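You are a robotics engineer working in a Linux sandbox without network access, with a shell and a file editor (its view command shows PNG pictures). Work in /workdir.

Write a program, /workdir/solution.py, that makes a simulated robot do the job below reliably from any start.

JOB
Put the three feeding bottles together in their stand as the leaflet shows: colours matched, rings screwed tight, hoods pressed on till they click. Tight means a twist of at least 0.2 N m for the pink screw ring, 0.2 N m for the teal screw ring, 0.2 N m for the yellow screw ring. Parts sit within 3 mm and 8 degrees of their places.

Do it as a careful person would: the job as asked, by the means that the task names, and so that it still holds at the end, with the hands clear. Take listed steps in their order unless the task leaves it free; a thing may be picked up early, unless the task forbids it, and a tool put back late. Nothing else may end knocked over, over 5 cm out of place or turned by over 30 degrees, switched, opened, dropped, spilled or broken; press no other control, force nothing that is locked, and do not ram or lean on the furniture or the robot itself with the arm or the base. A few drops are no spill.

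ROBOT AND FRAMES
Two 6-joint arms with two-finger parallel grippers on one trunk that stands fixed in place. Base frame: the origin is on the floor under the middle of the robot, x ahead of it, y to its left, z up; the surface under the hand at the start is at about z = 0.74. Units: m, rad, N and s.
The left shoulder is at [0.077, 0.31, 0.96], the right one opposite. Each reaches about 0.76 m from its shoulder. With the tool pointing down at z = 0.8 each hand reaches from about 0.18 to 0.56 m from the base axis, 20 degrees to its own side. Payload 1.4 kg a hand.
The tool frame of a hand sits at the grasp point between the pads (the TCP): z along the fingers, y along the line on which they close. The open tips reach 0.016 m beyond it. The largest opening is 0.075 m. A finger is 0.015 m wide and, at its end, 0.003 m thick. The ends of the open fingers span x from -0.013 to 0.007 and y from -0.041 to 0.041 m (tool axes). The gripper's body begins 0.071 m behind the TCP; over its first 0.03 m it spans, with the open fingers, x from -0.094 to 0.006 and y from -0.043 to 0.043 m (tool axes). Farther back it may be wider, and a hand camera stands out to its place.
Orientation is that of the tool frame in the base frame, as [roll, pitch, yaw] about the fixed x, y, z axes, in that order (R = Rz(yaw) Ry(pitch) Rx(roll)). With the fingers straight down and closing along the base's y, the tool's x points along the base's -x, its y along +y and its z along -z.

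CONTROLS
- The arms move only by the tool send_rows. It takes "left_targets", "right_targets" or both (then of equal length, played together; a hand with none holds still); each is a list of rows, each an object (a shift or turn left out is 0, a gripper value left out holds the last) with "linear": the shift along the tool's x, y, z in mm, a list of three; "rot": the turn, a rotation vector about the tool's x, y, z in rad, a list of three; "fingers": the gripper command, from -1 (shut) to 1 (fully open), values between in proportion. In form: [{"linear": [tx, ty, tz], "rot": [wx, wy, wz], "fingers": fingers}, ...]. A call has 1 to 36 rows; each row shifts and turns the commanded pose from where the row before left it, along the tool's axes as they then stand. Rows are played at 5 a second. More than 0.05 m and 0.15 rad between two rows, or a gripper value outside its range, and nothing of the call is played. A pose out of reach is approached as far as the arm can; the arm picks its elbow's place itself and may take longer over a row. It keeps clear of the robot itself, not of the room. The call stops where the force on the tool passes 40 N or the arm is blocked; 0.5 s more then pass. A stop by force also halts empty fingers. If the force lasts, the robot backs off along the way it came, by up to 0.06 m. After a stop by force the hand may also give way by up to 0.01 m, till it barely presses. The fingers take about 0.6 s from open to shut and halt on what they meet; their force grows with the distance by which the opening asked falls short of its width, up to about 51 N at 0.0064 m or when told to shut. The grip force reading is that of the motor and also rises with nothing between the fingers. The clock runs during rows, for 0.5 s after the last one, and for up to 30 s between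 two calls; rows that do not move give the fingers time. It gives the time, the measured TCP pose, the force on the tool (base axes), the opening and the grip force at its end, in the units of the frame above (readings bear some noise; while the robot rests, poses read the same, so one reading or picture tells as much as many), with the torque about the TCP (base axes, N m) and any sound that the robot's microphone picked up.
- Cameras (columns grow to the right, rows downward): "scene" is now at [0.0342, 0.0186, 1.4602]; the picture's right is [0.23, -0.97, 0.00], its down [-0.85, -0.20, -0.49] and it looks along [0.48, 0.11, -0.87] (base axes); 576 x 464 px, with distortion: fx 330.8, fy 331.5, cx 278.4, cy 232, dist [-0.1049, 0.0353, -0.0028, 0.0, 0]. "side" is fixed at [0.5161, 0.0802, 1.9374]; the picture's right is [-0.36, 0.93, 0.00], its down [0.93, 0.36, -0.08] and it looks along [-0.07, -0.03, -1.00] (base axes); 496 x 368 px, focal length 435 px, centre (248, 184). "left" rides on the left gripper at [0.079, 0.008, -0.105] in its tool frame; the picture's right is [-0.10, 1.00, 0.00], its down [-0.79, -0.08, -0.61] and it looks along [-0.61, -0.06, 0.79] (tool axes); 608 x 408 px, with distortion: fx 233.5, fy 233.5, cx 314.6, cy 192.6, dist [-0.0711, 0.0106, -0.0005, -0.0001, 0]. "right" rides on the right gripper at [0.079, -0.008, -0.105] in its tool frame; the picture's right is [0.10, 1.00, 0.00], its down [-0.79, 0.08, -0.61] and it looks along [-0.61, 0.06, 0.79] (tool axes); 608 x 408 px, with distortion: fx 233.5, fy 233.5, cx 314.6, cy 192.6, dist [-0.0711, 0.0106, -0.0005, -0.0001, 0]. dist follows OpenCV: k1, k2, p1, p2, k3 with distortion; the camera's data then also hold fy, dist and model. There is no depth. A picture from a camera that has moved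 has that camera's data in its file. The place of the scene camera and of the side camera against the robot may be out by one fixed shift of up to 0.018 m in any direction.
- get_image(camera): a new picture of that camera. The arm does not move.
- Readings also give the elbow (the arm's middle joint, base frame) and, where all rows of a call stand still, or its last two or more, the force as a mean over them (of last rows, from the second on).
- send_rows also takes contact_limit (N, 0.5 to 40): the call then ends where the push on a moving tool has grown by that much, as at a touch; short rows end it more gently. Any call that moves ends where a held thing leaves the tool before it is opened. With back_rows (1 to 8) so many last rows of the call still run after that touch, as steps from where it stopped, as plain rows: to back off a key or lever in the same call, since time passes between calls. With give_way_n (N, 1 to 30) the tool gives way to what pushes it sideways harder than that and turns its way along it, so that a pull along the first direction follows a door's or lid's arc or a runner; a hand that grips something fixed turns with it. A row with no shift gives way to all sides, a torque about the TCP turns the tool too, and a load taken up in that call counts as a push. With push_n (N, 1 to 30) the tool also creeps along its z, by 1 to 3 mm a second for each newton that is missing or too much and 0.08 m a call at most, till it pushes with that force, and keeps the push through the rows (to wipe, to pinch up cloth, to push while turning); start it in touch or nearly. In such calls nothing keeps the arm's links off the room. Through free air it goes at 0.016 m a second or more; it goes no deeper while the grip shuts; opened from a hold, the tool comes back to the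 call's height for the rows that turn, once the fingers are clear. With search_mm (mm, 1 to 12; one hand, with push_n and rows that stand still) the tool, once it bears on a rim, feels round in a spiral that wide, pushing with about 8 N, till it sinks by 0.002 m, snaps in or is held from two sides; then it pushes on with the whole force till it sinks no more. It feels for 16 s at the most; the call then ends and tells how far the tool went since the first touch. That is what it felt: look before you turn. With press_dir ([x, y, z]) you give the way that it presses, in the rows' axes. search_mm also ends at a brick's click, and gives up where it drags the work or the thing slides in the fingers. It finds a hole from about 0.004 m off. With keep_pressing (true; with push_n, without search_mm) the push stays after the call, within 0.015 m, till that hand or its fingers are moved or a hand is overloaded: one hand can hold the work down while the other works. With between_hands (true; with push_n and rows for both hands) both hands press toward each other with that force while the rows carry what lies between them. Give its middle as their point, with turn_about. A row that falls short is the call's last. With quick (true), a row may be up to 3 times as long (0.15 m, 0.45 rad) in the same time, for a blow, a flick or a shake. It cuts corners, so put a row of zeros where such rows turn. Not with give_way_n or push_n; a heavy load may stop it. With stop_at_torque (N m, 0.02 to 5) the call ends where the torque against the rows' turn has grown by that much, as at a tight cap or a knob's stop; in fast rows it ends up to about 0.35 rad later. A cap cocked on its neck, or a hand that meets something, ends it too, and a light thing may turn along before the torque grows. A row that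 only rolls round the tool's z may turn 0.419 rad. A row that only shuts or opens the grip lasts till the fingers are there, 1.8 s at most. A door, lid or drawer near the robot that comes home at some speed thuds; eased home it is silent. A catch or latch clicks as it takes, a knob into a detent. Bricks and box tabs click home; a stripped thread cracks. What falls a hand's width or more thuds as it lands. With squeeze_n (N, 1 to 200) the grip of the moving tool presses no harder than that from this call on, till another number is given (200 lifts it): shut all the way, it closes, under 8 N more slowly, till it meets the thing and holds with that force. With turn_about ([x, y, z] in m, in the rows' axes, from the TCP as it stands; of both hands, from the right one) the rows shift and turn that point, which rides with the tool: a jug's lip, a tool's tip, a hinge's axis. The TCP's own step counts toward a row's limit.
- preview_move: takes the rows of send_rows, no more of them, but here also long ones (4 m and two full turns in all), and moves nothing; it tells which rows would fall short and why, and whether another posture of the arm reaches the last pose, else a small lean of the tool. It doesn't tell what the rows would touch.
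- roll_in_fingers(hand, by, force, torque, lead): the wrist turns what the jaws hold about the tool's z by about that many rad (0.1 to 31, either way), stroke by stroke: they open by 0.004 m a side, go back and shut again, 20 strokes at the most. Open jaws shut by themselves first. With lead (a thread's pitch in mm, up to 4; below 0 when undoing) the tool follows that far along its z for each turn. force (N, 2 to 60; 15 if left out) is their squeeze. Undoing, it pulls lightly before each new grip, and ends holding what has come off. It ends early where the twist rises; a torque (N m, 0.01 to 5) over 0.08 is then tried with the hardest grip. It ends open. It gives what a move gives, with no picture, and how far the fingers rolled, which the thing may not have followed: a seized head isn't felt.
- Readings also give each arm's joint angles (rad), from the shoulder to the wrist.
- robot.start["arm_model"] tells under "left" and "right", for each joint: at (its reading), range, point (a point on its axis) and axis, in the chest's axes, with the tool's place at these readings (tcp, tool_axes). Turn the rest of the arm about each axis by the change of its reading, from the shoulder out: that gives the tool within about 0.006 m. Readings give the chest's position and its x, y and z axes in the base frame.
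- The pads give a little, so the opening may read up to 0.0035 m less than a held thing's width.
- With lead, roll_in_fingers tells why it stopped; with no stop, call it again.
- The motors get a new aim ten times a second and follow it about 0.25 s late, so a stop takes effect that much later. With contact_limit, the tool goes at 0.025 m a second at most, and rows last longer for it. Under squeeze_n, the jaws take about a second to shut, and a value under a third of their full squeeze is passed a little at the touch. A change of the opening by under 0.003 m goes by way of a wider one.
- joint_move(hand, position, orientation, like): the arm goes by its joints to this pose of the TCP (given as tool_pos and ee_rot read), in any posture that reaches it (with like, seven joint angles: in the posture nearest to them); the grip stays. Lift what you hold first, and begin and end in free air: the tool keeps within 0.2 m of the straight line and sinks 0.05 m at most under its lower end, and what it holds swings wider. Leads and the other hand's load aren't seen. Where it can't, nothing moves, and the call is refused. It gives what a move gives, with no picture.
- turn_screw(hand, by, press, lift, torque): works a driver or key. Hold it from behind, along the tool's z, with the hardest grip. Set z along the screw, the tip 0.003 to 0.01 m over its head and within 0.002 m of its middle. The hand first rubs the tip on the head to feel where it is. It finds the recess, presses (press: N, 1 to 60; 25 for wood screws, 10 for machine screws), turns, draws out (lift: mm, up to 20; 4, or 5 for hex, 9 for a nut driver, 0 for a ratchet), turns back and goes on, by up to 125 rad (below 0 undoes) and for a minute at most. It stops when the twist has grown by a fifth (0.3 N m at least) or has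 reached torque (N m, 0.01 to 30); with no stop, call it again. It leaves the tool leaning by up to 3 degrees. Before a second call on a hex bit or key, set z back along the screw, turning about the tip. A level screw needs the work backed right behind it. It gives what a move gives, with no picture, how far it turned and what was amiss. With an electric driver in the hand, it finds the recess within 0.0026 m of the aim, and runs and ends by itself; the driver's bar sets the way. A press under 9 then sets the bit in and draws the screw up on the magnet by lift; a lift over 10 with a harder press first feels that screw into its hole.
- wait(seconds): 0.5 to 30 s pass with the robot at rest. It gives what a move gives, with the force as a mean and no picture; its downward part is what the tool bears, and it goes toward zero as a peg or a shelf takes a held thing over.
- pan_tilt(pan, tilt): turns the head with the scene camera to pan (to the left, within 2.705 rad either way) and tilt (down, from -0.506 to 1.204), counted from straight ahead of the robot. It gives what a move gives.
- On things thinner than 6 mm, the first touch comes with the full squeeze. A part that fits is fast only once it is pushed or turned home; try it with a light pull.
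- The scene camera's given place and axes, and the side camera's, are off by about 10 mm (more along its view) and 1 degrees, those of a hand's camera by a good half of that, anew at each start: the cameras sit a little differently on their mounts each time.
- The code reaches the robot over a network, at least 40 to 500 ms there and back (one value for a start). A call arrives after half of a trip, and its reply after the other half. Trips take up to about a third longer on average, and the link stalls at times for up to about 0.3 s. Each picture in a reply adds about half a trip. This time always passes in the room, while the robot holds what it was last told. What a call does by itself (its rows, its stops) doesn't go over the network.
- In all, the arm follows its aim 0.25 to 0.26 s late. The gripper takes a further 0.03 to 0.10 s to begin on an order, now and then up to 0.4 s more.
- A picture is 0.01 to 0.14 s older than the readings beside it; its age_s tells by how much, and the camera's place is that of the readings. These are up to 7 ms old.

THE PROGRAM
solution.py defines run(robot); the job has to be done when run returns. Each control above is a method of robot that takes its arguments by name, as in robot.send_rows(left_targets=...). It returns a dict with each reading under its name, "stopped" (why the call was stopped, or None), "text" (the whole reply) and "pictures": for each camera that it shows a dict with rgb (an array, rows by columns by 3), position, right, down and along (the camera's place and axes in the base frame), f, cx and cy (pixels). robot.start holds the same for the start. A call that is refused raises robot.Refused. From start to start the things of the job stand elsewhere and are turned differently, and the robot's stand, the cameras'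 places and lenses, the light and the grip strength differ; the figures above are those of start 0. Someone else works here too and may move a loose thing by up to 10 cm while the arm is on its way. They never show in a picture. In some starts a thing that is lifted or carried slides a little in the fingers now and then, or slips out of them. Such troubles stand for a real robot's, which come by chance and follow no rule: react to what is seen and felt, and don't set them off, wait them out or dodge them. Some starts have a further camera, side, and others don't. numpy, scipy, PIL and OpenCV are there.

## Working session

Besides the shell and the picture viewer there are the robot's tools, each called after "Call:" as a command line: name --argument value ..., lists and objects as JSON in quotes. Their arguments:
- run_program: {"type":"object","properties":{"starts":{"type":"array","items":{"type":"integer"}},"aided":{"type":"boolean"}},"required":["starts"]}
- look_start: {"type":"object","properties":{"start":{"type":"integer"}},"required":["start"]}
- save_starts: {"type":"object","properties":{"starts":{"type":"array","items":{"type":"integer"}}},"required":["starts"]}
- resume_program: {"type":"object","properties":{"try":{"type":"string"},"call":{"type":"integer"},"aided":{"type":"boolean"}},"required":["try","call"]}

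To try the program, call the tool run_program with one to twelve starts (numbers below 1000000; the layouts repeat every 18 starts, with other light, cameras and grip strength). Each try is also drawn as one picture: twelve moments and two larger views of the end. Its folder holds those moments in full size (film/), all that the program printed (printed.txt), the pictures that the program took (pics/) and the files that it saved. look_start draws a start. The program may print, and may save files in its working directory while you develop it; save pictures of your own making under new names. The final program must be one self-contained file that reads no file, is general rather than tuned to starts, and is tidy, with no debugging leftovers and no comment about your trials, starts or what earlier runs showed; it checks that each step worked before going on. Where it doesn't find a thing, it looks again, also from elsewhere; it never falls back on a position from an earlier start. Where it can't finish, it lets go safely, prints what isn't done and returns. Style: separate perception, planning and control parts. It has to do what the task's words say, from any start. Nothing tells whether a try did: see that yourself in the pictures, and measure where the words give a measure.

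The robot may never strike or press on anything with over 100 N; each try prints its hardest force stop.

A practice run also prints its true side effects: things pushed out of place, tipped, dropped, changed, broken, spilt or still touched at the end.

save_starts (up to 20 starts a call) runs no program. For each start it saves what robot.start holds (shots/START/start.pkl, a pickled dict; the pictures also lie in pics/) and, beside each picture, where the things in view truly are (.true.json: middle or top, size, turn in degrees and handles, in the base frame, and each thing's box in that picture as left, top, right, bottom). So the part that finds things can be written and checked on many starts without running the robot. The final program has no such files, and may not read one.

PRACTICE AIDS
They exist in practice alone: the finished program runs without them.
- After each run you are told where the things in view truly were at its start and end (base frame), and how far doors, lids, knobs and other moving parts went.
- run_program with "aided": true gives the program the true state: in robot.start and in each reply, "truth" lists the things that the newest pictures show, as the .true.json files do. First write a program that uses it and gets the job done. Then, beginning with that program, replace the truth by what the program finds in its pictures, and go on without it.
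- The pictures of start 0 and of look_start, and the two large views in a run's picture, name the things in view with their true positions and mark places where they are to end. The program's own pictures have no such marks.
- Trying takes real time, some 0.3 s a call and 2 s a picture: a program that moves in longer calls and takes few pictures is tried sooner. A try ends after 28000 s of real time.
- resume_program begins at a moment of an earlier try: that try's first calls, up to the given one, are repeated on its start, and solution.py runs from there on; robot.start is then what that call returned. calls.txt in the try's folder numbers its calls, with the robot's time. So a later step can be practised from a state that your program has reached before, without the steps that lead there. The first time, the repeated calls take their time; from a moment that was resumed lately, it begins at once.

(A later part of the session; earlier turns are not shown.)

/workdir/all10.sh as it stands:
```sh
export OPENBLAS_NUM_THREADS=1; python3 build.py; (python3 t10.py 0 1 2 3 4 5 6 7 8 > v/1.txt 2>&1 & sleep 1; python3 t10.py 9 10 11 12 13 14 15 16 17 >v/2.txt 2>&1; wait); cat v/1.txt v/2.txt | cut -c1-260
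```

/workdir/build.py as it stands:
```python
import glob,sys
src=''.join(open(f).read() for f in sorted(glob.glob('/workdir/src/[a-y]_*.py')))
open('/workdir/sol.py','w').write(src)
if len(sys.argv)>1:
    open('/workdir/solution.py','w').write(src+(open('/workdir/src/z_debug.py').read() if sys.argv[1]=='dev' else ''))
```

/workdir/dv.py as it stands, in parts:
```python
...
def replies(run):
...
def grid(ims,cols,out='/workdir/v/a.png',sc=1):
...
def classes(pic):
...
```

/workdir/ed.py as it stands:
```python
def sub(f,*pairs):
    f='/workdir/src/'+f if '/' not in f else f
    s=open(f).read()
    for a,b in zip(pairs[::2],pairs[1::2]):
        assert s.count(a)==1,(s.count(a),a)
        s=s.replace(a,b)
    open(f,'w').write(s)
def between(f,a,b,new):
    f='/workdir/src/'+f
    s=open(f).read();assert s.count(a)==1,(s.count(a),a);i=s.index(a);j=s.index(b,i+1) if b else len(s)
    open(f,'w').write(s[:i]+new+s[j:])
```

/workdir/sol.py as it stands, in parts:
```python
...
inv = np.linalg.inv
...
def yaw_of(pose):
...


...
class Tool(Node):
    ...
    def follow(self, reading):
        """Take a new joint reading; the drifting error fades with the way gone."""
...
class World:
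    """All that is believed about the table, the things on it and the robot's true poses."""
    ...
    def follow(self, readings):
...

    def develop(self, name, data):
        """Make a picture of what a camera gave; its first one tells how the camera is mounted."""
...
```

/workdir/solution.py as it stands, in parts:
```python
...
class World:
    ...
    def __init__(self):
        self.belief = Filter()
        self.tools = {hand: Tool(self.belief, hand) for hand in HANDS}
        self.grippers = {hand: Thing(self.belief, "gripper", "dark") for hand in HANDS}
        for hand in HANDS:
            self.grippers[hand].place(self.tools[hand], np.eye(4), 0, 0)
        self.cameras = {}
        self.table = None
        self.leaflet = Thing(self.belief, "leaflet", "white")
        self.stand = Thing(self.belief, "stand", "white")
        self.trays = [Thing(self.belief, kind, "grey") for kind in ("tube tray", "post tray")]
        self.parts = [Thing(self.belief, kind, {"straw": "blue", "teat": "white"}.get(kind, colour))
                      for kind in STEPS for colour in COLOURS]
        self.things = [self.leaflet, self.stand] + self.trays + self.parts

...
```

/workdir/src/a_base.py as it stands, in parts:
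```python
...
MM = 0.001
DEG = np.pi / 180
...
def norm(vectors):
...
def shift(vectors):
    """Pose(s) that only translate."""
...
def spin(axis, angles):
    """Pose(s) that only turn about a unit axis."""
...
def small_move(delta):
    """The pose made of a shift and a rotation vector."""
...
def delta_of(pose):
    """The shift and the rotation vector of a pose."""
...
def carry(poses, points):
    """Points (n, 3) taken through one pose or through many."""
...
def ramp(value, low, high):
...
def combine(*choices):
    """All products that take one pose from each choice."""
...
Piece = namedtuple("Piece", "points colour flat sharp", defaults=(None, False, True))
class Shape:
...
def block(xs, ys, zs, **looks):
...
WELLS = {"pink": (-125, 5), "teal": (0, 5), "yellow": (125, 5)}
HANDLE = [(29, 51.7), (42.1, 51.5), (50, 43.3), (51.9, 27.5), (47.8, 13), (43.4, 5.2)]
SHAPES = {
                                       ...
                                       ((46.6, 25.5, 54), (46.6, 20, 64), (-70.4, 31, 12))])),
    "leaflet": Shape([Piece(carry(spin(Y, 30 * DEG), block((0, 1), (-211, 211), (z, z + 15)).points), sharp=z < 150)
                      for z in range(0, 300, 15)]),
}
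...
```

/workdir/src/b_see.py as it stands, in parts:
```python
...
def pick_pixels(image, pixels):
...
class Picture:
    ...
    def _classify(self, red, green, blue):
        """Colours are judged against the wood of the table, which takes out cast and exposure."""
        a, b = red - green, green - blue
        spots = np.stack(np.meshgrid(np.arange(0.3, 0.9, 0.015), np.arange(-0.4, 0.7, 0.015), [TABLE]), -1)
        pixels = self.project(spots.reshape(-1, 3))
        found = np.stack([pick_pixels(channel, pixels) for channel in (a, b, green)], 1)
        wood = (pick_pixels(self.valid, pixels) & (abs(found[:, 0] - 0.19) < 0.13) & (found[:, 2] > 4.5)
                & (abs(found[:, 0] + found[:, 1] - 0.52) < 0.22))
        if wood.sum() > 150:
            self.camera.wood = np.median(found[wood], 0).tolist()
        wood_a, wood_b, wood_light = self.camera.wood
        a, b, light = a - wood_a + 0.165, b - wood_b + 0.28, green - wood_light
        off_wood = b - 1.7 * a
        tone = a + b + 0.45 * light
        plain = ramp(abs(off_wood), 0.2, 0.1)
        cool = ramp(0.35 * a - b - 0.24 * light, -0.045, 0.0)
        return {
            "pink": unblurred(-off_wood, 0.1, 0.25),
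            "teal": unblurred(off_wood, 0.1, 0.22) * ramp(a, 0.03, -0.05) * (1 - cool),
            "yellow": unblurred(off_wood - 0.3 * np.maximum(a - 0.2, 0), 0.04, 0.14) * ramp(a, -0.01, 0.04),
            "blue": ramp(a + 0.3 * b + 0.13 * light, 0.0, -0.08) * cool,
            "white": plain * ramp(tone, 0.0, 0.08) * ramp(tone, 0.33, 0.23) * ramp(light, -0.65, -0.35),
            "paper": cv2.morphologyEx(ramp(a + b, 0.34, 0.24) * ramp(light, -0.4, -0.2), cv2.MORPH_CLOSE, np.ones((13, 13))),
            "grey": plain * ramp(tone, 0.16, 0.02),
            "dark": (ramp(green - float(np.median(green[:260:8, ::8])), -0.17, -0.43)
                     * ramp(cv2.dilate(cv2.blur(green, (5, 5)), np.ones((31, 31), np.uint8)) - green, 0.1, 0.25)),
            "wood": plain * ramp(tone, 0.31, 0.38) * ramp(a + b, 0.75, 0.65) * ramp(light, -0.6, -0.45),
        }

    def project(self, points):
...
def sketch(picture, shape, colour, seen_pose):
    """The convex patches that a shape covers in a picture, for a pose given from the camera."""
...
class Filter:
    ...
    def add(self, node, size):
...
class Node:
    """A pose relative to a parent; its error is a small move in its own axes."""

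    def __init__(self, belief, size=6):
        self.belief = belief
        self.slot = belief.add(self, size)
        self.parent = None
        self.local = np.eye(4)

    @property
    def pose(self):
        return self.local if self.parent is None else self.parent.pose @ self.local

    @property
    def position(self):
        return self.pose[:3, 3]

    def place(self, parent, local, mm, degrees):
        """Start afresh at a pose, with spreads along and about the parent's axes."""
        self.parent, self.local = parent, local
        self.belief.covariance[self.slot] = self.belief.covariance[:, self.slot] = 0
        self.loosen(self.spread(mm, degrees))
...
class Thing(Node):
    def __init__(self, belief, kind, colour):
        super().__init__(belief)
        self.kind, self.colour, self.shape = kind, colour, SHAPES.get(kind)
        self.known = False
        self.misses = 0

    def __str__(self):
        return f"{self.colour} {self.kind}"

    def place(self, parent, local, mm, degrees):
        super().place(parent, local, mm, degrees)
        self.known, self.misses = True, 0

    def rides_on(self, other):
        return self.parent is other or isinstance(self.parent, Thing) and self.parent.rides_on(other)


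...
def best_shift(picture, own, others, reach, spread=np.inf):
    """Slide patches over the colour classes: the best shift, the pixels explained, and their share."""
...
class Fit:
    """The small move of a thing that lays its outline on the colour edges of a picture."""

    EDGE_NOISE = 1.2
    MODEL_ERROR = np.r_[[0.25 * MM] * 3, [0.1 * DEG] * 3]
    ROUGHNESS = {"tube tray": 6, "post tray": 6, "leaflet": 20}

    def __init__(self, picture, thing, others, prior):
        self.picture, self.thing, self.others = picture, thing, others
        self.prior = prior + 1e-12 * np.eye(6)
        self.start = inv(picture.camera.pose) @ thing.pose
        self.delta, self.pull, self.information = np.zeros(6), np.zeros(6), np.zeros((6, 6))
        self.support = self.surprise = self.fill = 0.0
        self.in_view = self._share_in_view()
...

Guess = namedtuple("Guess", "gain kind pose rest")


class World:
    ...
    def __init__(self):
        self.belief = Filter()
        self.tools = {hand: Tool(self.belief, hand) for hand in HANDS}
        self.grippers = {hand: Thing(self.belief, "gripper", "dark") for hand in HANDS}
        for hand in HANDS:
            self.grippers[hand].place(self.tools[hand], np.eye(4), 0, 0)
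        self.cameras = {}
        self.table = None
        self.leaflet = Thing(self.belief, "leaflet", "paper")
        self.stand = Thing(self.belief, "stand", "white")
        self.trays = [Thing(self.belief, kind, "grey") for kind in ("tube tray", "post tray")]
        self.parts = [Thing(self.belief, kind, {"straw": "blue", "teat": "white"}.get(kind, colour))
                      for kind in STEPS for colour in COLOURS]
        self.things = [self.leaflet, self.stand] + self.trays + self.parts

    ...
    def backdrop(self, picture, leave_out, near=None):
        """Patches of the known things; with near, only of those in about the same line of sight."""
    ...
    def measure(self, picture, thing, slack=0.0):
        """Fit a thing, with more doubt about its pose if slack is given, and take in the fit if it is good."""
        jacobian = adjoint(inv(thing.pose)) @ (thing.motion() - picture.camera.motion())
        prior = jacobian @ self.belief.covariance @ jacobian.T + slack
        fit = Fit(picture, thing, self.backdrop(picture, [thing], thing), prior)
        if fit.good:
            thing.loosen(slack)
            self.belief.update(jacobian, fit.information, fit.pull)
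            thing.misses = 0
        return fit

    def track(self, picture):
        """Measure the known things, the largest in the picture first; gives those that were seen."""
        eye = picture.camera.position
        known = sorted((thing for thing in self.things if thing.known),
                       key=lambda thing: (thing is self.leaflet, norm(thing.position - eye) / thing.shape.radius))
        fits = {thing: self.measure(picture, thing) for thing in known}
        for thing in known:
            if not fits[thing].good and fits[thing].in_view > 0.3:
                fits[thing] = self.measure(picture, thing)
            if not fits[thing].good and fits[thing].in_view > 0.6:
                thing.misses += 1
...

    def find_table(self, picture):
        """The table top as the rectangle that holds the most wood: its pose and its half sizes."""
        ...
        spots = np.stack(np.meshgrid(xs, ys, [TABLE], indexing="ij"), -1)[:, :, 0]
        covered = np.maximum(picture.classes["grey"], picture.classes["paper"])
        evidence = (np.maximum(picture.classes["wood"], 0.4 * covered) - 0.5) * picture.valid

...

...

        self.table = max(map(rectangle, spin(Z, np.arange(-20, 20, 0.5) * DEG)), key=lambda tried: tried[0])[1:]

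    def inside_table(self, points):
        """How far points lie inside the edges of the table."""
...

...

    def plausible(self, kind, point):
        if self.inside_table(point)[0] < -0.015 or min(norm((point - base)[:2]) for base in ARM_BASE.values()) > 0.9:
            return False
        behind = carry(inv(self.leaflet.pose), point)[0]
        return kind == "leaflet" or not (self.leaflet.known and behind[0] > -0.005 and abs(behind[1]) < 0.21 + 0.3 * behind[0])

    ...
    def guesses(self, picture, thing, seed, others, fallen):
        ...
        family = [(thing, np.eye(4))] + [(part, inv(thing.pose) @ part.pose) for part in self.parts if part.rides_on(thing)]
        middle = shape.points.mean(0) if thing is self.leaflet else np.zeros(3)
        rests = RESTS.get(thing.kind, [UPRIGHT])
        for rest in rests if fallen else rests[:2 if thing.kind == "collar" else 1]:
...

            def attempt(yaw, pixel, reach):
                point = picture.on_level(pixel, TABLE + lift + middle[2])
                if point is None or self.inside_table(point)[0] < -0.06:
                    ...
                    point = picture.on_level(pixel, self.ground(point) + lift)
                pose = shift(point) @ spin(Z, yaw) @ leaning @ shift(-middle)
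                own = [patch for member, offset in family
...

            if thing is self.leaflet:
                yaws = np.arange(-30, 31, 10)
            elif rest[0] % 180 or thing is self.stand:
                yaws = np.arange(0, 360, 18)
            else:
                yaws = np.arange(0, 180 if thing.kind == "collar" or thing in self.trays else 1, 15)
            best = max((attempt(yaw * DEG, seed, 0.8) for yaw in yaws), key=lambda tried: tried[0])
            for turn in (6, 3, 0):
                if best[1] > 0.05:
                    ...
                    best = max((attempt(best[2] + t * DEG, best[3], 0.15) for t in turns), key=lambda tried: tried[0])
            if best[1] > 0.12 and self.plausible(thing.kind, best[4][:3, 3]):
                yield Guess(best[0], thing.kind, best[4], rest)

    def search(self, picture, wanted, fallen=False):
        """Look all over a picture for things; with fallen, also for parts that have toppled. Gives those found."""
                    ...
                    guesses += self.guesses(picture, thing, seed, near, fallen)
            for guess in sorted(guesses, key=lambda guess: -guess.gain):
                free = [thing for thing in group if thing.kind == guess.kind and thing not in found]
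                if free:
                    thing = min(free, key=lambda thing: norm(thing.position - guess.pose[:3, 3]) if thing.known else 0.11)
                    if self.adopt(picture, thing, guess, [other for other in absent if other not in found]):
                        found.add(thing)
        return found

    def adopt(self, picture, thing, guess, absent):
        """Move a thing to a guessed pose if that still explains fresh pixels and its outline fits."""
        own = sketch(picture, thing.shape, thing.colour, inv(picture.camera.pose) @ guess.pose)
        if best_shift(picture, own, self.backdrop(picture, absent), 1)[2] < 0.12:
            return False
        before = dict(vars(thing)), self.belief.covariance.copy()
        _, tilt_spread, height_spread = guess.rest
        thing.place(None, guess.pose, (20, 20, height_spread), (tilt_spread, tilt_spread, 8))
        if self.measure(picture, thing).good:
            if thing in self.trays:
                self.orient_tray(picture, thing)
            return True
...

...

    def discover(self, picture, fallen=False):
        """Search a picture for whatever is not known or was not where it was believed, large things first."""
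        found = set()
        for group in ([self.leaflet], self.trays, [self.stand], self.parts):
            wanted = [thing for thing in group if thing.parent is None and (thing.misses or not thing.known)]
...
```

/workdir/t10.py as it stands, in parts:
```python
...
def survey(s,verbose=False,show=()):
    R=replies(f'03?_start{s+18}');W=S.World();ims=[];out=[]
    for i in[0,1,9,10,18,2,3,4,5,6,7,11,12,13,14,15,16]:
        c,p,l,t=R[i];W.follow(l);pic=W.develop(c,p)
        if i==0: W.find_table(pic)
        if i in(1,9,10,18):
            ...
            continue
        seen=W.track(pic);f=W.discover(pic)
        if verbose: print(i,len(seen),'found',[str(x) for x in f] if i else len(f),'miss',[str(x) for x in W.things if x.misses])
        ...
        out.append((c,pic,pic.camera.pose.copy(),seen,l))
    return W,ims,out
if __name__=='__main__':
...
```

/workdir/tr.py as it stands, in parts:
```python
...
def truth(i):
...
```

View /workdir/v/b.png

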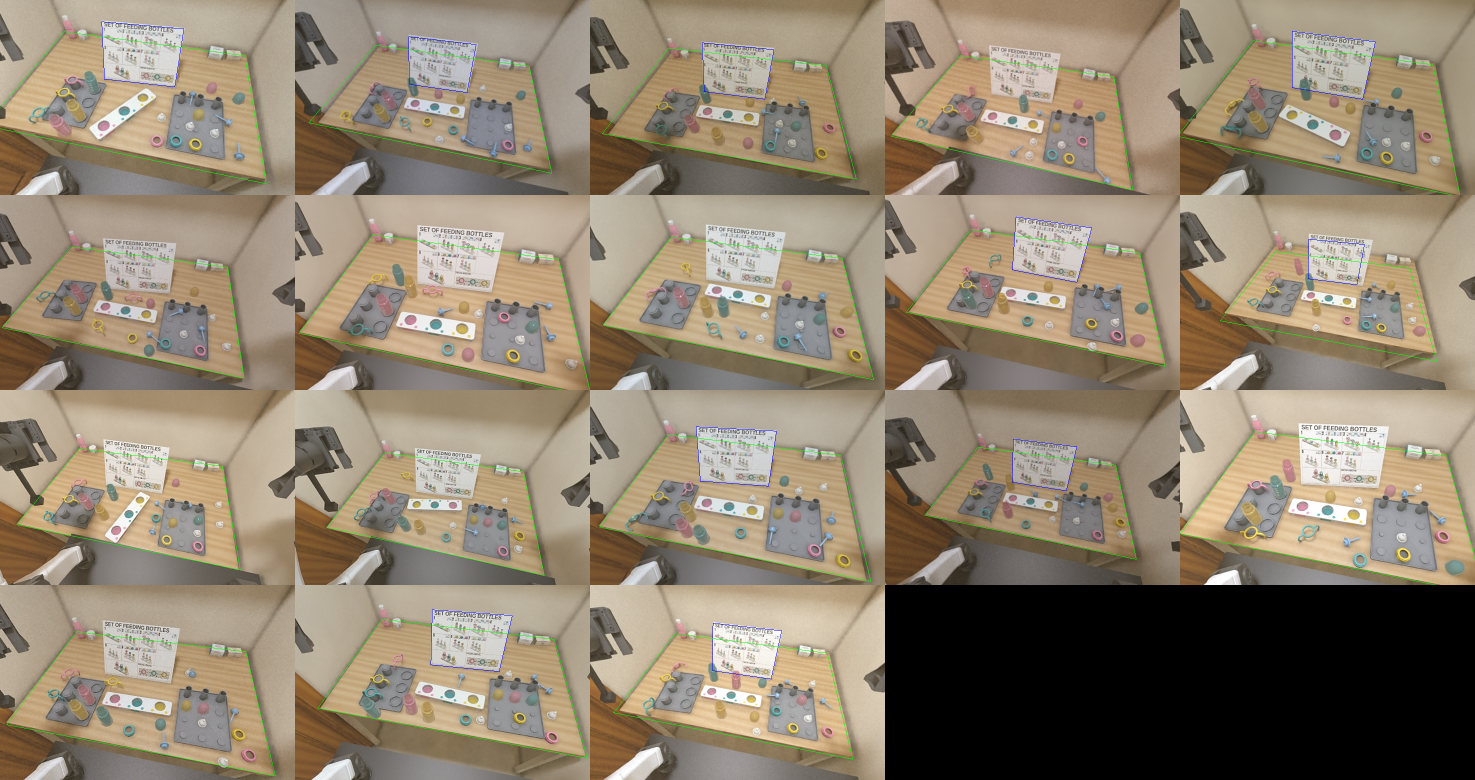

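```bash
cd /workdir && cat > t22.py <<'EOF'
from t10 import *
from sol import *
ims=[]
for s in (3,5,6,7,9,10,11,14):
    R=replies(f'03?_start{s+18}');W=World();c,p,l,t=R[0];W.follow(l);pic=W.develop(c,p)
    ims.append((np.dstack([pic.classes[k] for k in('wood','paper','white')])*255).astype(np.uint8)[30:330,100:500])
grid(ims,4,sc=.7)
EOF
python3 t22.py
```

```text
(no output)
```

View /workdir/v/a.png

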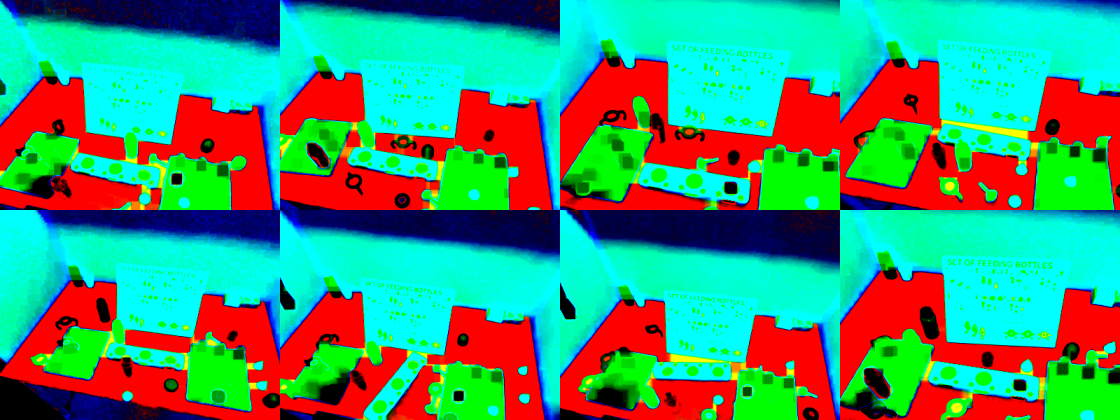

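```bash
cd /workdir && python3 - <<'EOF'
from ed import *
sub('b_see.py','''
            "paper": cv2.morphologyEx(ramp(a + b, 0.34, 0.24) * ramp(light, -0.4, -0.2), cv2.MORPH_CLOSE, np.ones((13, 13))),''','',
'"leaflet", "paper")','"leaflet", "white")','picture.classes["paper"])','picture.classes["white"])',
', "leaflet": 20}','}',
'''        known = sorted((thing for thing in self.things if thing.known),
                       key=lambda thing: (thing is self.leaflet, norm(thing.position - eye) / thing.shape.radius))''',
'''        known = sorted((thing for thing in self.things if thing.known and thing is not self.leaflet),
                       key=lambda thing: norm(thing.position - eye) / thing.shape.radius)''',
'''        return kind == "leaflet" or not (self.leaflet.known and behind[0] > -0.005 and abs(behind[1]) < 0.21 + 0.3 * behind[0])''',
'''        return behind[0] < -0.005 or abs(behind[1]) > 0.21 + 0.3 * behind[0]''',
'def plausible(self, kind, point)','def plausible(self, point)','self.plausible(thing.kind, best','self.plausible(best',
'''        middle = shape.points.mean(0) if thing is self.leaflet else np.zeros(3)
''','','TABLE + lift + middle[2]','TABLE + lift',' @ leaning @ shift(-middle)',' @ leaning',
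'''            if thing is self.leaflet:
                yaws = np.arange(-30, 31, 10)
            elif rest''','''            if rest''','([self.leaflet], self.trays,','(self.trays,',
'np.arange(-20, 20, 0.5)','np.arange(-10, 10, 0.5)',
'''    def inside_table''','''    def find_leaflet(self, picture):
        """The leaflet is where its lower outline parts white paper from wood."""
        def outline(inset):
            bottom = [(0, y, inset) for y in np.linspace(-200, 200, 16)]
            sides = [(0, side * (211 - inset), z) for side in (-1, 1) for z in np.linspace(10, 140, 8)]
            return carry(LEAFLET_LEAN, np.array(bottom + sides) * MM)

        pose = self.table[0]
        for step, inset in ((15 * MM, 14), (1 * MM, 5)):
            offsets = np.array(list(product(np.arange(-20, 21) * step, np.arange(-20, 21) * step, [0])))
            poses = combine(pose, shift(offsets), spin(Z, np.arange(-4, 5) * inset / 4 * DEG))
            paper = pick_pixels(picture.classes["white"], picture.project(carry(poses, outline(inset))))
            wood = pick_pixels(picture.classes["wood"], picture.project(carry(poses, outline(-inset))))
            scores = (paper * wood).sum(1)
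            pose = small_move(np.mean([delta_of(good) for good in poses[scores >= 0.97 * scores.max()]], 0))
        self.leaflet.place(None, pose, 0, 0)

    def inside_table''',
'''        if self.inside_table(point)[0] < -0.015 or''','''        if self.inside_table(point)[0] < -0.01 or''')
sub('a_base.py','''Shape([Piece(carry(spin(Y, 30 * DEG), block((0, 1), (-211, 211), (z, z + 15)).points), sharp=z < 150)
                      for z in range(0, 300, 15)]),''','''Shape([Piece(carry(LEAFLET_LEAN, block((0, 1), (-211, 211), (z, z + 10)).points)) for z in range(0, 300, 10)]),''',
'HANDLE = [','LEAFLET_LEAN = spin(Y, 30 * DEG)\nHANDLE = [')
sub('/workdir/t10.py','if i==0: W.find_table(pic)','if i==0: W.find_table(pic);W.find_leaflet(pic);p0=pic','    return W,ims,out','    W.find_table(p0);W.find_leaflet(p0)\n    return W,ims,out')
EOF
bash all10.sh; python3 -c "
from dv import *
grid([cv2.imread(f'v/o{s}.png')[50:390,40:590,::-1] for s in (2,6,9,10,11,13,15,16,17)],3,sc=.9)"
```

```text
  fingers 10 0.9411764705882353 0.46938775510204084 0.8072209 1.5732632031292435
0 12s [ 3.  1. -2.] rms [0.3 1.2 0.4] MISSING [] [('teal collar', [-0.0, 3.0, -1.0])]
1 10s [-3.  2. -4.] rms [0.3 0.6 0.3] MISSING [] []
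2 12s [ 5. -1. 10.] rms [0.3 0.5 0.3] MISSING [] [('blue straw', [-57.0, -17.0, 5.0])]
3 13s [-6.  2. -8.] rms [0.2 0.5 0.4] MISSING [] []
4 15s [ 7. -2. -6.] rms [0.1 0.5 0.3] MISSING [] []
5 12s [-5. 14. -6.] rms [0.2 0.3 0.4] MISSING [] []
6 15s [ 3.  2. -4.] rms [0.3 1.  0.4] MISSING [] []
7 12s [-5.  5. -3.] rms [0.2 0.4 0.3] MISSING [] []
8 10s [ 7.  1. -6.] rms [0.3 0.8 0.4] MISSING [] []
9 14s [4. 0. 3.] rms [0.5 1.  0.4] MISSING [] []
  fingers 10 0.9485294117647058 0.4845360824742268 0.78320426 1.9385501580041569
10 13s [ 3.  3. -4.] rms [0.4 1.  0.4] MISSING [] []
11 15s [ -1.   9. -16.] rms [0.5 0.6 0.4] MISSING [] []
12 12s [ -1.   0. -16.] rms [0.2 0.5 0.3] MISSING [] []
13 15s [6. 5. 4.] rms [0.3 0.6 0.3] MISSING [] []
  fingers 10 0.9485294117647058 0.42718446601941745 0.55863047 13.497558388567374
14 16s [-5. -5. -2.] rms [0.4 0.6 0.3] MISSING [] []
15 11s [ 0. -1.  2.] rms [0.2 0.5 0.4] MISSING [] []
16 12s [ 1.  7. 11.] rms [0.7 0.9 0.5] MISSING [] []
17 14s [-0.  6.  3.] rms [0.3 0.9 0.4] MISSING [] []
```

View /workdir/v/a.png

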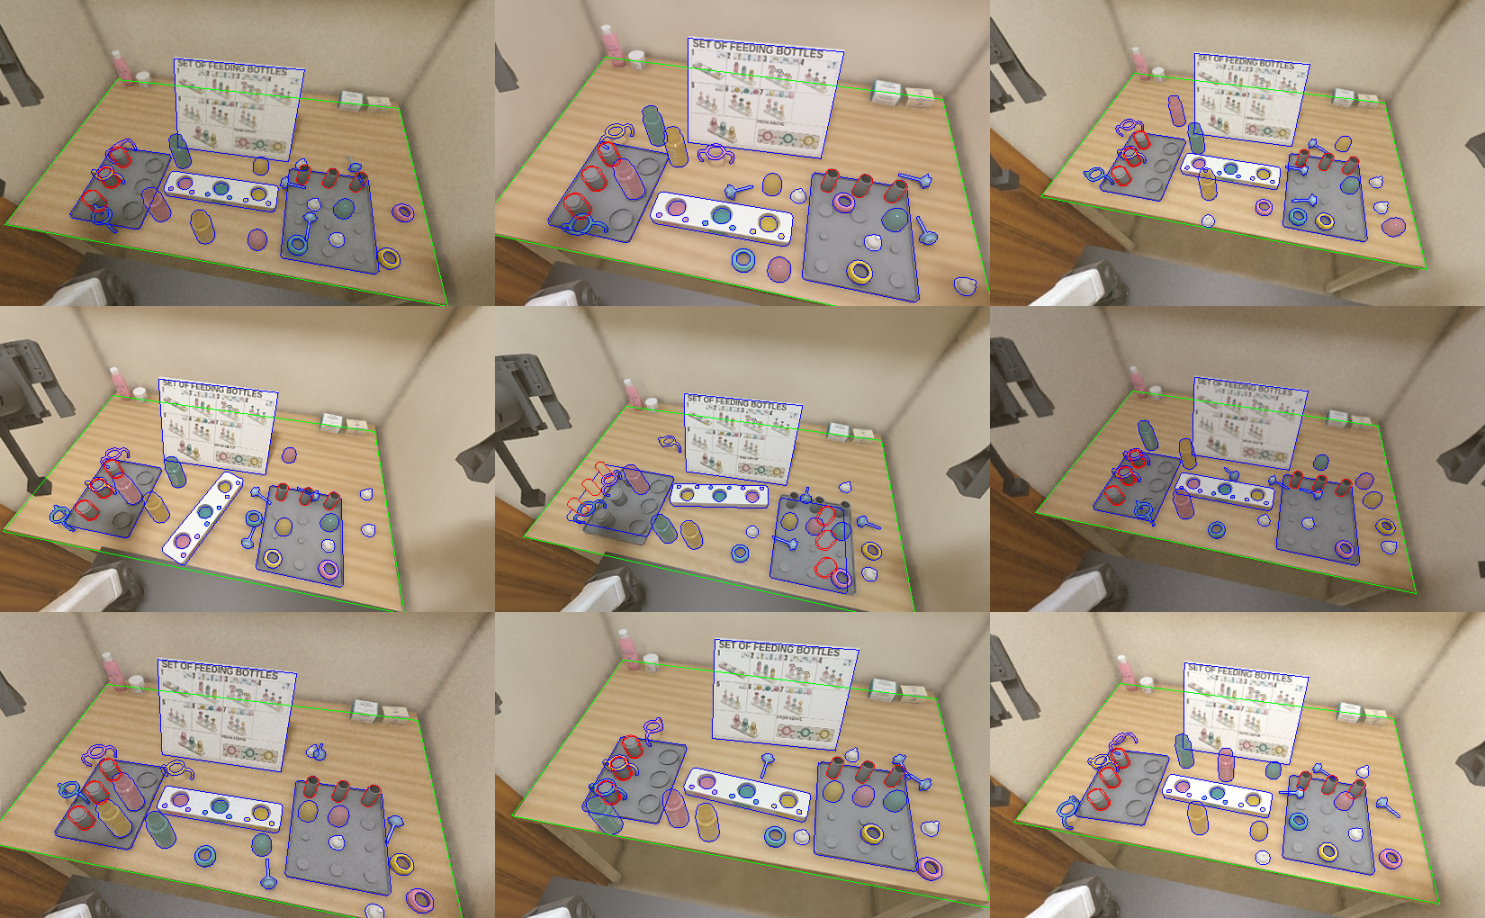

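```bash
cd /workdir && cat > t18.py <<'EOF'
from t10 import *
from sol import *
oa=World.adopt
def adopt(self,pic,th,g,ab):
    r=oa(self,pic,th,g,ab)
    if K in th.kind: print('   ',th,g.pose[:3,3].round(3),round(yaw_of(g.pose)/DEG),round(g.gain),r,np.round([L.in_view,L.support,L.fill],2))
    return r
World.adopt=adopt
om=World.measure
def measure(self,pic,th,slack=0.):
    global L
    L=om(self,pic,th,slack);return L
World.measure=measure
for s,K in((11,'tray'),(2,'straw')): survey(s,True)
EOF
export OPENBLAS_NUM_THREADS=1; python3 t18.py
```

```text
    grey post tray [ 0.374 -0.173  0.74 ] 0 4454 True [1.   0.78 0.81]
    grey tube tray [0.39  0.489 0.74 ] 174 2312 True [1.   0.71 0.67]
0 0 found 17 miss []
2 10 found ['white teat', 'yellow bottle', 'pink hood', 'teal bottle', 'yellow hood'] miss ['teal hood']
3 5 found [] miss ['teal hood']
4 1 found [] miss ['teal hood']
    grey tube tray [0.367 0.473 0.74 ] 87 18234 False [0.63 0.48 0.87]
5 5 found [] miss ['grey tube tray', 'teal hood']
6 9 found [] miss ['grey tube tray', 'teal hood']
    grey tube tray [0.436 0.542 0.74 ] 72 9573 True [0.25 0.83 0.96]
7 9 found ['grey tube tray'] miss ['teal hood']
    grey post tray [ 0.374 -0.161  0.74 ] 0 21279 False [0.87 0.51 0.96]
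11 12 found ['teal hood'] miss ['grey post tray']
12 8 found ['blue straw'] miss []
13 0 found [] miss []
14 8 found ['blue straw'] miss []
15 8 found [] miss []
    grey post tray [ 0.379 -0.158  0.74 ] 0 32731 True [0.75 0.63 0.99]
16 17 found ['grey post tray'] miss []
    blue straw [ 0.382 -0.115  0.758] 87 175 True [0.98 0.73 1.  ]
    blue straw [ 0.524 -0.064  0.758] -177 112 True [1.   0.75 0.86]
    blue straw [ 0.612 -0.273  0.754] 117 76 True [0.61 0.67 0.89]
0 0 found 20 miss []
2 17 found ['yellow bottle'] miss ['yellow hood']
3 6 found [] miss ['yellow hood']
4 1 found [] miss ['yellow hood']
5 6 found [] miss ['yellow hood']
6 10 found ['yellow hood'] miss ['blue straw']
7 12 found [] miss ['blue straw']
11 17 found [] miss []
12 11 found [] miss []
13 0 found [] miss []
14 8 found [] miss []
15 10 found [] miss []
16 17 found [] miss []
```

```bash
cd /workdir && python3 - <<'EOF'
from ed import *
between('b_see.py','            for guess in sorted(guesses','        before = dict(vars','''            for guess in sorted(guesses, key=lambda guess: -guess.gain):
                away = {thing: norm(thing.position - guess.pose[:3, 3]) if thing.known else 0.11
                        for thing in group if thing.kind == guess.kind and thing not in found}
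                free = [thing for thing in away if thing.lost or away[thing] < 2 * thing.shape.radius]
                if free and self.adopt(picture, min(free, key=away.get), guess, set(absent) - found):
                    found.add(min(free, key=away.get))
        return found

    def adopt(self, picture, thing, guess, absent):
        """Move a thing to a guessed pose if that explains more fresh pixels than before and its outline fits."""
        def explained(pose):
            own = sketch(picture, thing.shape, thing.colour, inv(picture.camera.pose) @ pose)
            return best_shift(picture, own, others, 2)[1:] if own else (0, 0)

        others = self.backdrop(picture, absent)
        gain, share = explained(guess.pose)
        if share < 0.12 or thing.known and gain < 1.15 * explained(thing.pose)[0] + 10:
            return False
''')
between('b_see.py','    def discover',None,'''    def discover(self, picture, fallen=False, review=()):
        """Search a picture for whatever is lost, large things first, and for better poses of the things under review."""
        found = set()
        for group in ([self.stand], self.trays, self.parts):
            wanted = [thing for thing in group if thing.parent is None and (thing.lost or thing in review)]
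            found |= self.search(picture, wanted, fallen)
        return found


''')
sub('b_see.py','''    def rides_on(''','''    @property
    def lost(self):
        return self.misses > 0 or not self.known

    def rides_on(''')
sub('/workdir/t10.py','f=W.discover(pic)',"f=W.discover(pic,review=[t for t in seen if t.kind in('straw','collar')])")
EOF
bash all10.sh;export OPENBLAS_NUM_THREADS=1;  sed -i "s/for s,K in.*/for s,K in((11,'ray'),(0,'ra'),(10,'collar'),(7,'collar')): survey(s,True)/" t18.py; python3 t18.py
```

```text
  fingers 10 0.9411764705882353 0.46938775510204084 0.8072209 1.5732632031292435
0 19s [ 2. -0. -2.] rms [0.3 1.1 0.4] MISSING [] []
1 21s [-5.  1. -6.] rms [0.3 0.3 0.3] MISSING [] []
2 24s [ 4. -0. 11.] rms [0.3 0.5 0.3] MISSING [] [('blue straw', [-24.0, -7.0, 3.0])]
3 19s [-7.  1. -8.] rms [0.2 0.4 0.4] MISSING [] []
4 23s [ 6. -2. -7.] rms [0.2 0.5 0.4] MISSING [] []
5 20s [-7. 13. -7.] rms [0.2 0.3 0.3] MISSING [] []
6 19s [ 2.  3. -4.] rms [0.3 1.  0.3] MISSING [] []
7 19s [-7.  3. -2.] rms [0.3 0.4 0.4] MISSING [] []
8 15s [ 6.  1. -6.] rms [0.3 0.7 0.4] MISSING [] []
9 18s [3. 0. 2.] rms [0.5 0.9 0.5] MISSING [] [('teal collar', [1.0, 6.0, -3.0])]
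  fingers 10 0.9485294117647058 0.4845360824742268 0.78320426 1.9385501580041569
10 20s [ 3.  2. -4.] rms [0.3 1.  0.4] MISSING [] []
11 25s [ -0.   7. -20.] rms [0.5 0.5 0.3] MISSING [] []
12 23s [ -1.   1. -17.] rms [0.2 0.5 0.3] MISSING [] []
13 24s [4. 4. 2.] rms [0.3 0.6 0.3] MISSING [] []
  fingers 10 0.9485294117647058 0.42718446601941745 0.55863047 13.497558388567374
14 22s [-6. -4. -1.] rms [0.4 0.5 0.3] MISSING [] []
15 21s [ 1. -1.  1.] rms [0.2 0.5 0.4] MISSING [] []
16 15s [ 0.  7. 10.] rms [0.7 0.9 0.4] MISSING [] [('blue straw', [-40.0, -34.0, 2.0])]
17 16s [-1.  5.  4.] rms [0.2 0.9 0.4] MISSING [] []
    grey post tray [ 0.373 -0.171  0.74 ] 0 4469 True [1.   0.77 0.82]
    grey tube tray [0.391 0.481 0.74 ] 174 2531 True [0.97 0.68 0.67]
0 0 found 18 miss []
2 12 found ['yellow hood', 'teal bottle', 'yellow bottle'] miss ['blue straw', 'teal hood']
3 5 found [] miss ['blue straw', 'teal hood']
4 1 found [] miss ['blue straw', 'teal hood']
    grey tube tray [0.374 0.468 0.74 ] 87 18105 False [0.31 0.   0.  ]
5 5 found [] miss ['grey tube tray', 'blue straw', 'teal hood']
6 9 found [] miss ['grey tube tray', 'blue straw', 'teal hood']
    grey tube tray [0.441 0.538 0.74 ] 72 9626 False [0.47 0.41 0.97]
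7 9 found [] miss ['grey tube tray', 'blue straw', 'teal hood']
    grey tube tray [ 0.377 -0.177  0.74 ] 174 23154 True [0.62 0.85 0.86]
    grey post tray [ 0.374 -0.164  0.74 ] 0 21116 False [0.62 0.85 0.86]
    grey post tray [0.393 0.505 0.74 ] -3 2179 True [0.2  0.94 0.88]
11 12 found ['grey post tray', 'teal hood', 'grey tube tray'] miss []
12 9 found ['blue straw'] miss []
13 0 found [] miss []
14 9 found [] miss []
15 8 found [] miss []
16 17 found [] miss []
    grey tube tray [ 0.49  -0.131  0.74 ] 0 8313 True [1.   0.94 0.84]
    grey post tray [ 0.519 -0.142  0.74 ] 0 6177 False [1.   0.94 0.84]
    grey post tray [0.502 0.514 0.74 ] -3 1260 True [1.   0.72 0.58]
    blue straw [ 0.383 -0.32   0.754] -93 138 True [1.   0.98 0.7 ]
    blue straw [ 0.627 -0.095  0.758] 84 130 True [1.   0.88 0.81]
    blue straw [ 0.531 -0.254  0.758] -33 130 True [0.98 0.81 0.71]
0 0 found 21 miss []
  fingers 10 0.9411764705882353 0.46938775510204084 0.8072209 1.5732632031292435
    blue straw [ 0.528 -0.245  0.758] -42 313 False [0.47 0.67 0.87]
    blue straw [ 0.488 -0.247  0.758] 60 92 False [0.47 0.67 0.87]
    blue straw [ 0.624 -0.086  0.758] -90 60 False [0.47 0.67 0.87]
2 18 found [] miss []
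3 7 found [] miss []
4 2 found [] miss []
5 7 found [] miss []
    blue straw [ 0.621 -0.087  0.758] 84 61 False [1.   0.33 0.36]
6 12 found [] miss ['blue straw']
    blue straw [ 0.38  -0.315  0.754] -93 147 False [0. 0. 0.]
7 8 found [] miss []
    blue straw [ 0.377 -0.316  0.754] -96 312 False [0.96 0.96 0.91]
    blue straw [ 0.527 -0.248  0.758] -36 216 False [0.96 0.96 0.91]
    blue straw [ 0.618 -0.093  0.758] 78 140 False [0.96 0.96 0.91]
11 14 found [] miss []
    blue straw [ 0.377 -0.317  0.754] -99 517 False [0. 0. 0.]
    blue straw [ 0.619 -0.093  0.758] 81 326 False [0. 0. 0.]
    blue straw [ 0.526 -0.248  0.758] -33 309 False [0. 0. 0.]
12 10 found [] miss []
    blue straw [ 0.625 -0.08   0.758] 63 320 False [0. 0. 0.]
    blue straw [ 0.639 -0.121  0.758] 159 260 False [0. 0. 0.]
13 3 found [] miss []
    blue straw [ 0.62  -0.092  0.758] 84 999 False [0. 0. 0.]
    blue straw [ 0.376 -0.316  0.754] -96 635 False [0. 0. 0.]
    blue straw [ 0.525 -0.25   0.758] -36 492 False [0. 0. 0.]
    blue straw [ 0.525 -0.25   0.758] -36 492 False [0. 0. 0.]
    blue straw [ 0.627 -0.114  0.758] 138 484 False [0. 0. 0.]
    blue straw [ 0.645 -0.12   0.754] 165 480 False [0. 0. 0.]
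14 8 found [] miss []
    blue straw [ 0.619 -0.091  0.758] 84 1020 False [0. 0. 0.]
    blue straw [ 0.636 -0.12   0.758] 156 508 False [0. 0. 0.]
15 9 found [] miss []
    blue straw [ 0.525 -0.249  0.758] -33 662 False [1.   0.96 0.88]
    blue straw [ 0.525 -0.249  0.758] -33 662 False [1.   0.96 0.88]
16 14 found [] miss []
    pink collar [0.544 0.636 0.771] 144 200 True [0.85 0.91 0.95]
    teal collar [0.265 0.677 0.771] 54 173 True [1.   0.93 0.78]
    yellow collar [0.401 0.618 0.771] 87 173 True [0.83 0.85 0.86]
0 0 found 19 miss []
  fingers 10 0.9485294117647058 0.4845360824742268 0.78320426 1.9385501580041569
    pink collar [0.531 0.636 0.771] 141 428 False [0.89 0.86 0.91]
    pink collar [0.547 0.653 0.756] 156 157 False [0.89 0.86 0.91]
    teal collar [0.251 0.672 0.771] 54 1337 False [0.89 0.86 0.91]
    teal collar [0.251 0.672 0.771] 54 1337 False [0.89 0.86 0.91]
    yellow collar [0.39  0.619 0.771] 90 744 False [0.89 0.86 0.91]
2 15 found ['blue straw'] miss []
    pink collar [0.532 0.638 0.767] 144 644 False [0. 0. 0.]
    pink collar [0.558 0.66  0.756] -42 257 False [0. 0. 0.]
    teal collar [0.248 0.671 0.771] 54 991 False [0. 0. 0.]
    yellow collar [0.383 0.616 0.771] 90 909 False [0. 0. 0.]
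3 6 found [] miss []
4 0 found [] miss []
    teal collar [0.252 0.664 0.771] 54 373 False [1.   0.45 0.76]
    pink collar [0.53  0.632 0.771] 141 440 False [1.   0.45 0.76]
5 5 found [] miss ['teal bottle']
6 11 found [] miss ['teal bottle']
7 10 found ['blue straw'] miss ['yellow bottle']
11 14 found [] miss ['yellow bottle']
12 8 found [] miss ['yellow bottle']
13 1 found [] miss ['yellow bottle']
14 6 found [] miss ['yellow bottle']
    pink collar [0.536 0.641 0.767] 135 98 False [0. 0. 0.]
    pink collar [0.529 0.641 0.76 ] 177 73 False [0. 0. 0.]
15 11 found [] miss ['yellow bottle']
    teal collar [0.255 0.661 0.771] 153 186 False [0.11 0.   0.  ]
    teal collar [0.238 0.727 0.756] 162 107 False [0.11 0.   0.  ]
16 16 found [] miss []
    pink collar [0.484 0.59  0.76 ] 129 242 True [0.89 0.92 0.95]
    teal collar [0.332 0.201 0.767] 57 199 True [1.   0.95 0.77]
    yellow collar [0.702 0.492 0.767] 39 161 True [1.   0.84 0.83]
0 0 found 21 miss []
    pink collar [0.49  0.589 0.76 ] 132 448 False [0. 0. 0.]
    teal collar [0.338 0.203 0.767] 60 489 False [0. 0. 0.]
    teal collar [0.338 0.203 0.767] 60 489 False [0. 0. 0.]
    teal collar [0.362 0.181 0.756] -123 206 False [0. 0. 0.]
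    teal collar [0.357 0.177 0.756] -147 179 False [0. 0. 0.]
    yellow collar [0.71  0.497 0.767] 42 90 False [0. 0. 0.]
2 20 found [] miss []
    pink collar [0.493 0.587 0.76 ] 129 538 False [0. 0. 0.]
    yellow collar [0.713 0.493 0.767] 39 439 False [0. 0. 0.]
3 5 found [] miss []
    yellow collar [0.714 0.493 0.767] 39 692 False [0. 0. 0.]
4 2 found [] miss []
    pink collar [0.494 0.591 0.76 ] 129 302 False [0.32 1.   0.32]
    yellow collar [0.715 0.494 0.767] 39 178 False [0.32 1.   0.32]
    yellow collar [0.766 0.542 0.756] 60 97 False [0.32 1.   0.32]
5 5 found [] miss []
6 11 found [] miss ['teal bottle']
    teal collar [0.343 0.204 0.767] 57 886 False [0.6  0.54 0.82]
    teal collar [0.343 0.204 0.767] 57 886 False [0.6  0.54 0.82]
7 10 found [] miss ['teal bottle']
    teal collar [0.341 0.203 0.767] 60 586 False [1.   0.85 0.74]
    yellow collar [0.717 0.492 0.767] 39 243 False [1.   0.85 0.74]
11 15 found [] miss []
12 12 found [] miss []
13 1 found ['blue straw'] miss []
14 9 found [] miss []
    teal collar [0.344 0.207 0.767] 54 232 False [0.26 0.   0.  ]
    teal collar [0.359 0.284 0.756] 81 71 False [0.26 0.   0.  ]
    yellow collar [0.715 0.499 0.767] 42 79 False [0.26 0.   0.  ]
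15 12 found [] miss []
    pink collar [0.493 0.605 0.756] 111 156 False [0. 0. 0.]
    pink collar [0.477 0.563 0.771] 60 71 False [0. 0. 0.]
    teal collar [0.342 0.204 0.767] 57 244 False [0. 0. 0.]
16 14 found [] miss []
```

```bash
cd /workdir && python3 - <<'EOF'
from ed import *
between('b_see.py','        def explained(pose):','        before = dict(vars','''        def explained(sighting, pose):
            own = sketch(sighting.picture, thing.shape, thing.colour, sighting.pose @ inv(thing.pose) @ pose)
            return np.array(best_shift(sighting.picture, own, sighting.others, 4)[1:] if own else (0, 0))

        sightings = [Sighting(picture, self.backdrop(picture, absent), inv(picture.camera.pose) @ thing.pose)]
        if thing.misses < 2 and norm(thing.position - guess.pose[:3, 3]) < 2 * thing.shape.radius:
            sightings += thing.sightings
        old, new = (sum(explained(sighting, pose)[0] for sighting in sightings) for pose in (thing.pose, guess.pose))
        if explained(sightings[0], guess.pose)[1] < 0.12 or thing.known and new < 1.1 * old + 10:
            return False
''')
sub('b_see.py','''        self.misses = 0

    def __str__''','''        self.misses = 0
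        self.sightings = []

    def __str__''','self.known, self.misses = True, 0','self.known, self.misses, self.sightings = True, 0, []',
'''            thing.misses = 0
''','''            thing.misses = 0
            thing.sightings = thing.sightings[-3:] + [Sighting(picture, fit.others, inv(picture.camera.pose) @ thing.pose)]
''','''Guess = namedtuple("Guess", "gain kind pose rest")
''','''Guess = namedtuple("Guess", "gain kind pose rest")
Sighting = namedtuple("Sighting", "picture others pose")
''','''            best = max((attempt(yaw * DEG, seed, 0.8) for yaw in yaws), key=lambda tried: tried[0])
''','''            rough = sorted((attempt(yaw * DEG, seed, 0.8) for yaw in yaws), key=lambda tried: -tried[0])
            best = max(rough[:1] + [attempt(yaw, pixel, 0.2) for _, share, yaw, pixel, _ in rough[:4] if share > 0.05],
                       key=lambda tried: tried[0])
''')
EOF
bash all10.sh
```

```text
  fingers 10 0.9411764705882353 0.46938775510204084 0.8072209 1.5732632031292435
0 23s [ 2. -0. -2.] rms [0.3 1.1 0.4] MISSING [] []
1 24s [-6.  1. -6.] rms [0.3 0.4 0.3] MISSING [] []
2 25s [ 4. -0. 11.] rms [0.3 0.5 0.3] MISSING [] [('blue straw', [-56.0, -18.0, 4.0])]
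3 19s [-7.  1. -8.] rms [0.2 0.4 0.4] MISSING [] []
4 23s [ 6. -2. -7.] rms [0.2 0.5 0.4] MISSING [] []
5 24s [-7. 13. -7.] rms [0.2 0.3 0.3] MISSING [] []
6 26s [ 2.  3. -4.] rms [0.3 1.  0.4] MISSING [] []
7 25s [-7.  3. -2.] rms [0.3 0.4 0.4] MISSING [] []
8 23s [ 6.  1. -6.] rms [0.4 0.8 0.4] MISSING [] []
9 24s [ 3. -0.  2.] rms [0.4 0.9 0.5] MISSING [] []
  fingers 10 0.9485294117647058 0.4845360824742268 0.78320426 1.9385501580041569
10 26s [ 3. 10. -6.] rms [0.4 1.3 0.4] MISSING [] [('teal collar', [-3.0, 4.0, 1.0]), ('yellow collar', [1.0, 4.0, -1.0])]
11 22s [-1.  1. -9.] rms [0.3 0.4 0.6] MISSING [] [('pink hood', [1.0, -1.0, -3.0]), ('pink ring', [-0.0, -1.0, -3.0])]
12 25s [ -2.   1. -17.] rms [0.2 0.4 0.3] MISSING [] []
13 27s [4. 4. 3.] rms [0.3 0.5 0.3] MISSING [] []
  fingers 10 0.9485294117647058 0.42718446601941745 0.55863047 13.497558388567374
14 26s [-6. -4. -2.] rms [0.4 0.6 0.3] MISSING [] []
15 23s [ 1. -1.  1.] rms [0.2 0.5 0.3] MISSING [] []
16 21s [ 0.  6. 11.] rms [0.5 0.8 0.4] MISSING [] []
17 23s [-2.  5.  4.] rms [0.2 0.8 0.4] MISSING [] []
```

```bash
cd /workdir && cat > t18.py <<'EOF'
from t10 import *
from sol import *
og=World.guesses
def guesses(self,pic,th,seed,oth,fallen):
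    for g in og(self,pic,th,seed,oth,fallen):
        if K in th.kind and norm(g.pose[:2,3]-P)<.1: print('   ',th,g.pose[:3,3].round(3),round(yaw_of(g.pose)/DEG),round(g.gain),seed)
        yield g
World.guesses=guesses
K,P='straw',(.66,-.26);W,ims,out=survey(2,False,(11,12,13,14,15))
print([t for t in truth(2) if 'straw' in t['name'] and t['centre'][0]>.6])
grid(ims,3,sc=.4)
K,P='tray',(.37,-.17);R=replies('03?_start29');W=World();c,p,l,t=R[0];W.follow(l);pic=W.develop(c,p);W.find_table(pic);W.find_leaflet(pic);W.discover(pic)
EOF
export OPENBLAS_NUM_THREADS=1; python3 t18.py
```

```text
    blue straw [ 0.609 -0.27   0.754] 117 80 [435. 237.]
    blue straw [ 0.603 -0.264  0.754] 105 123 [304. 256.]
    blue straw [ 0.603 -0.262  0.754] 99 123 [312. 232.]
    blue straw [ 0.658 -0.248  0.754] -72 314 [400. 185.]
    blue straw [ 0.656 -0.249  0.754] -78 514 [120. 215.]
    blue straw [ 0.604 -0.266  0.754] 111 474 [135. 180.]
[{'name': 'vent straw', 'centre': [0.652, -0.256, 0.753], 'size': [0.042, 0.042, 0.082], 'yaw': -81.0, 'tilt': 76, 'foot_top_z': [0.718, 0.788], 'box': [76, 266, 109, 283]}]
```

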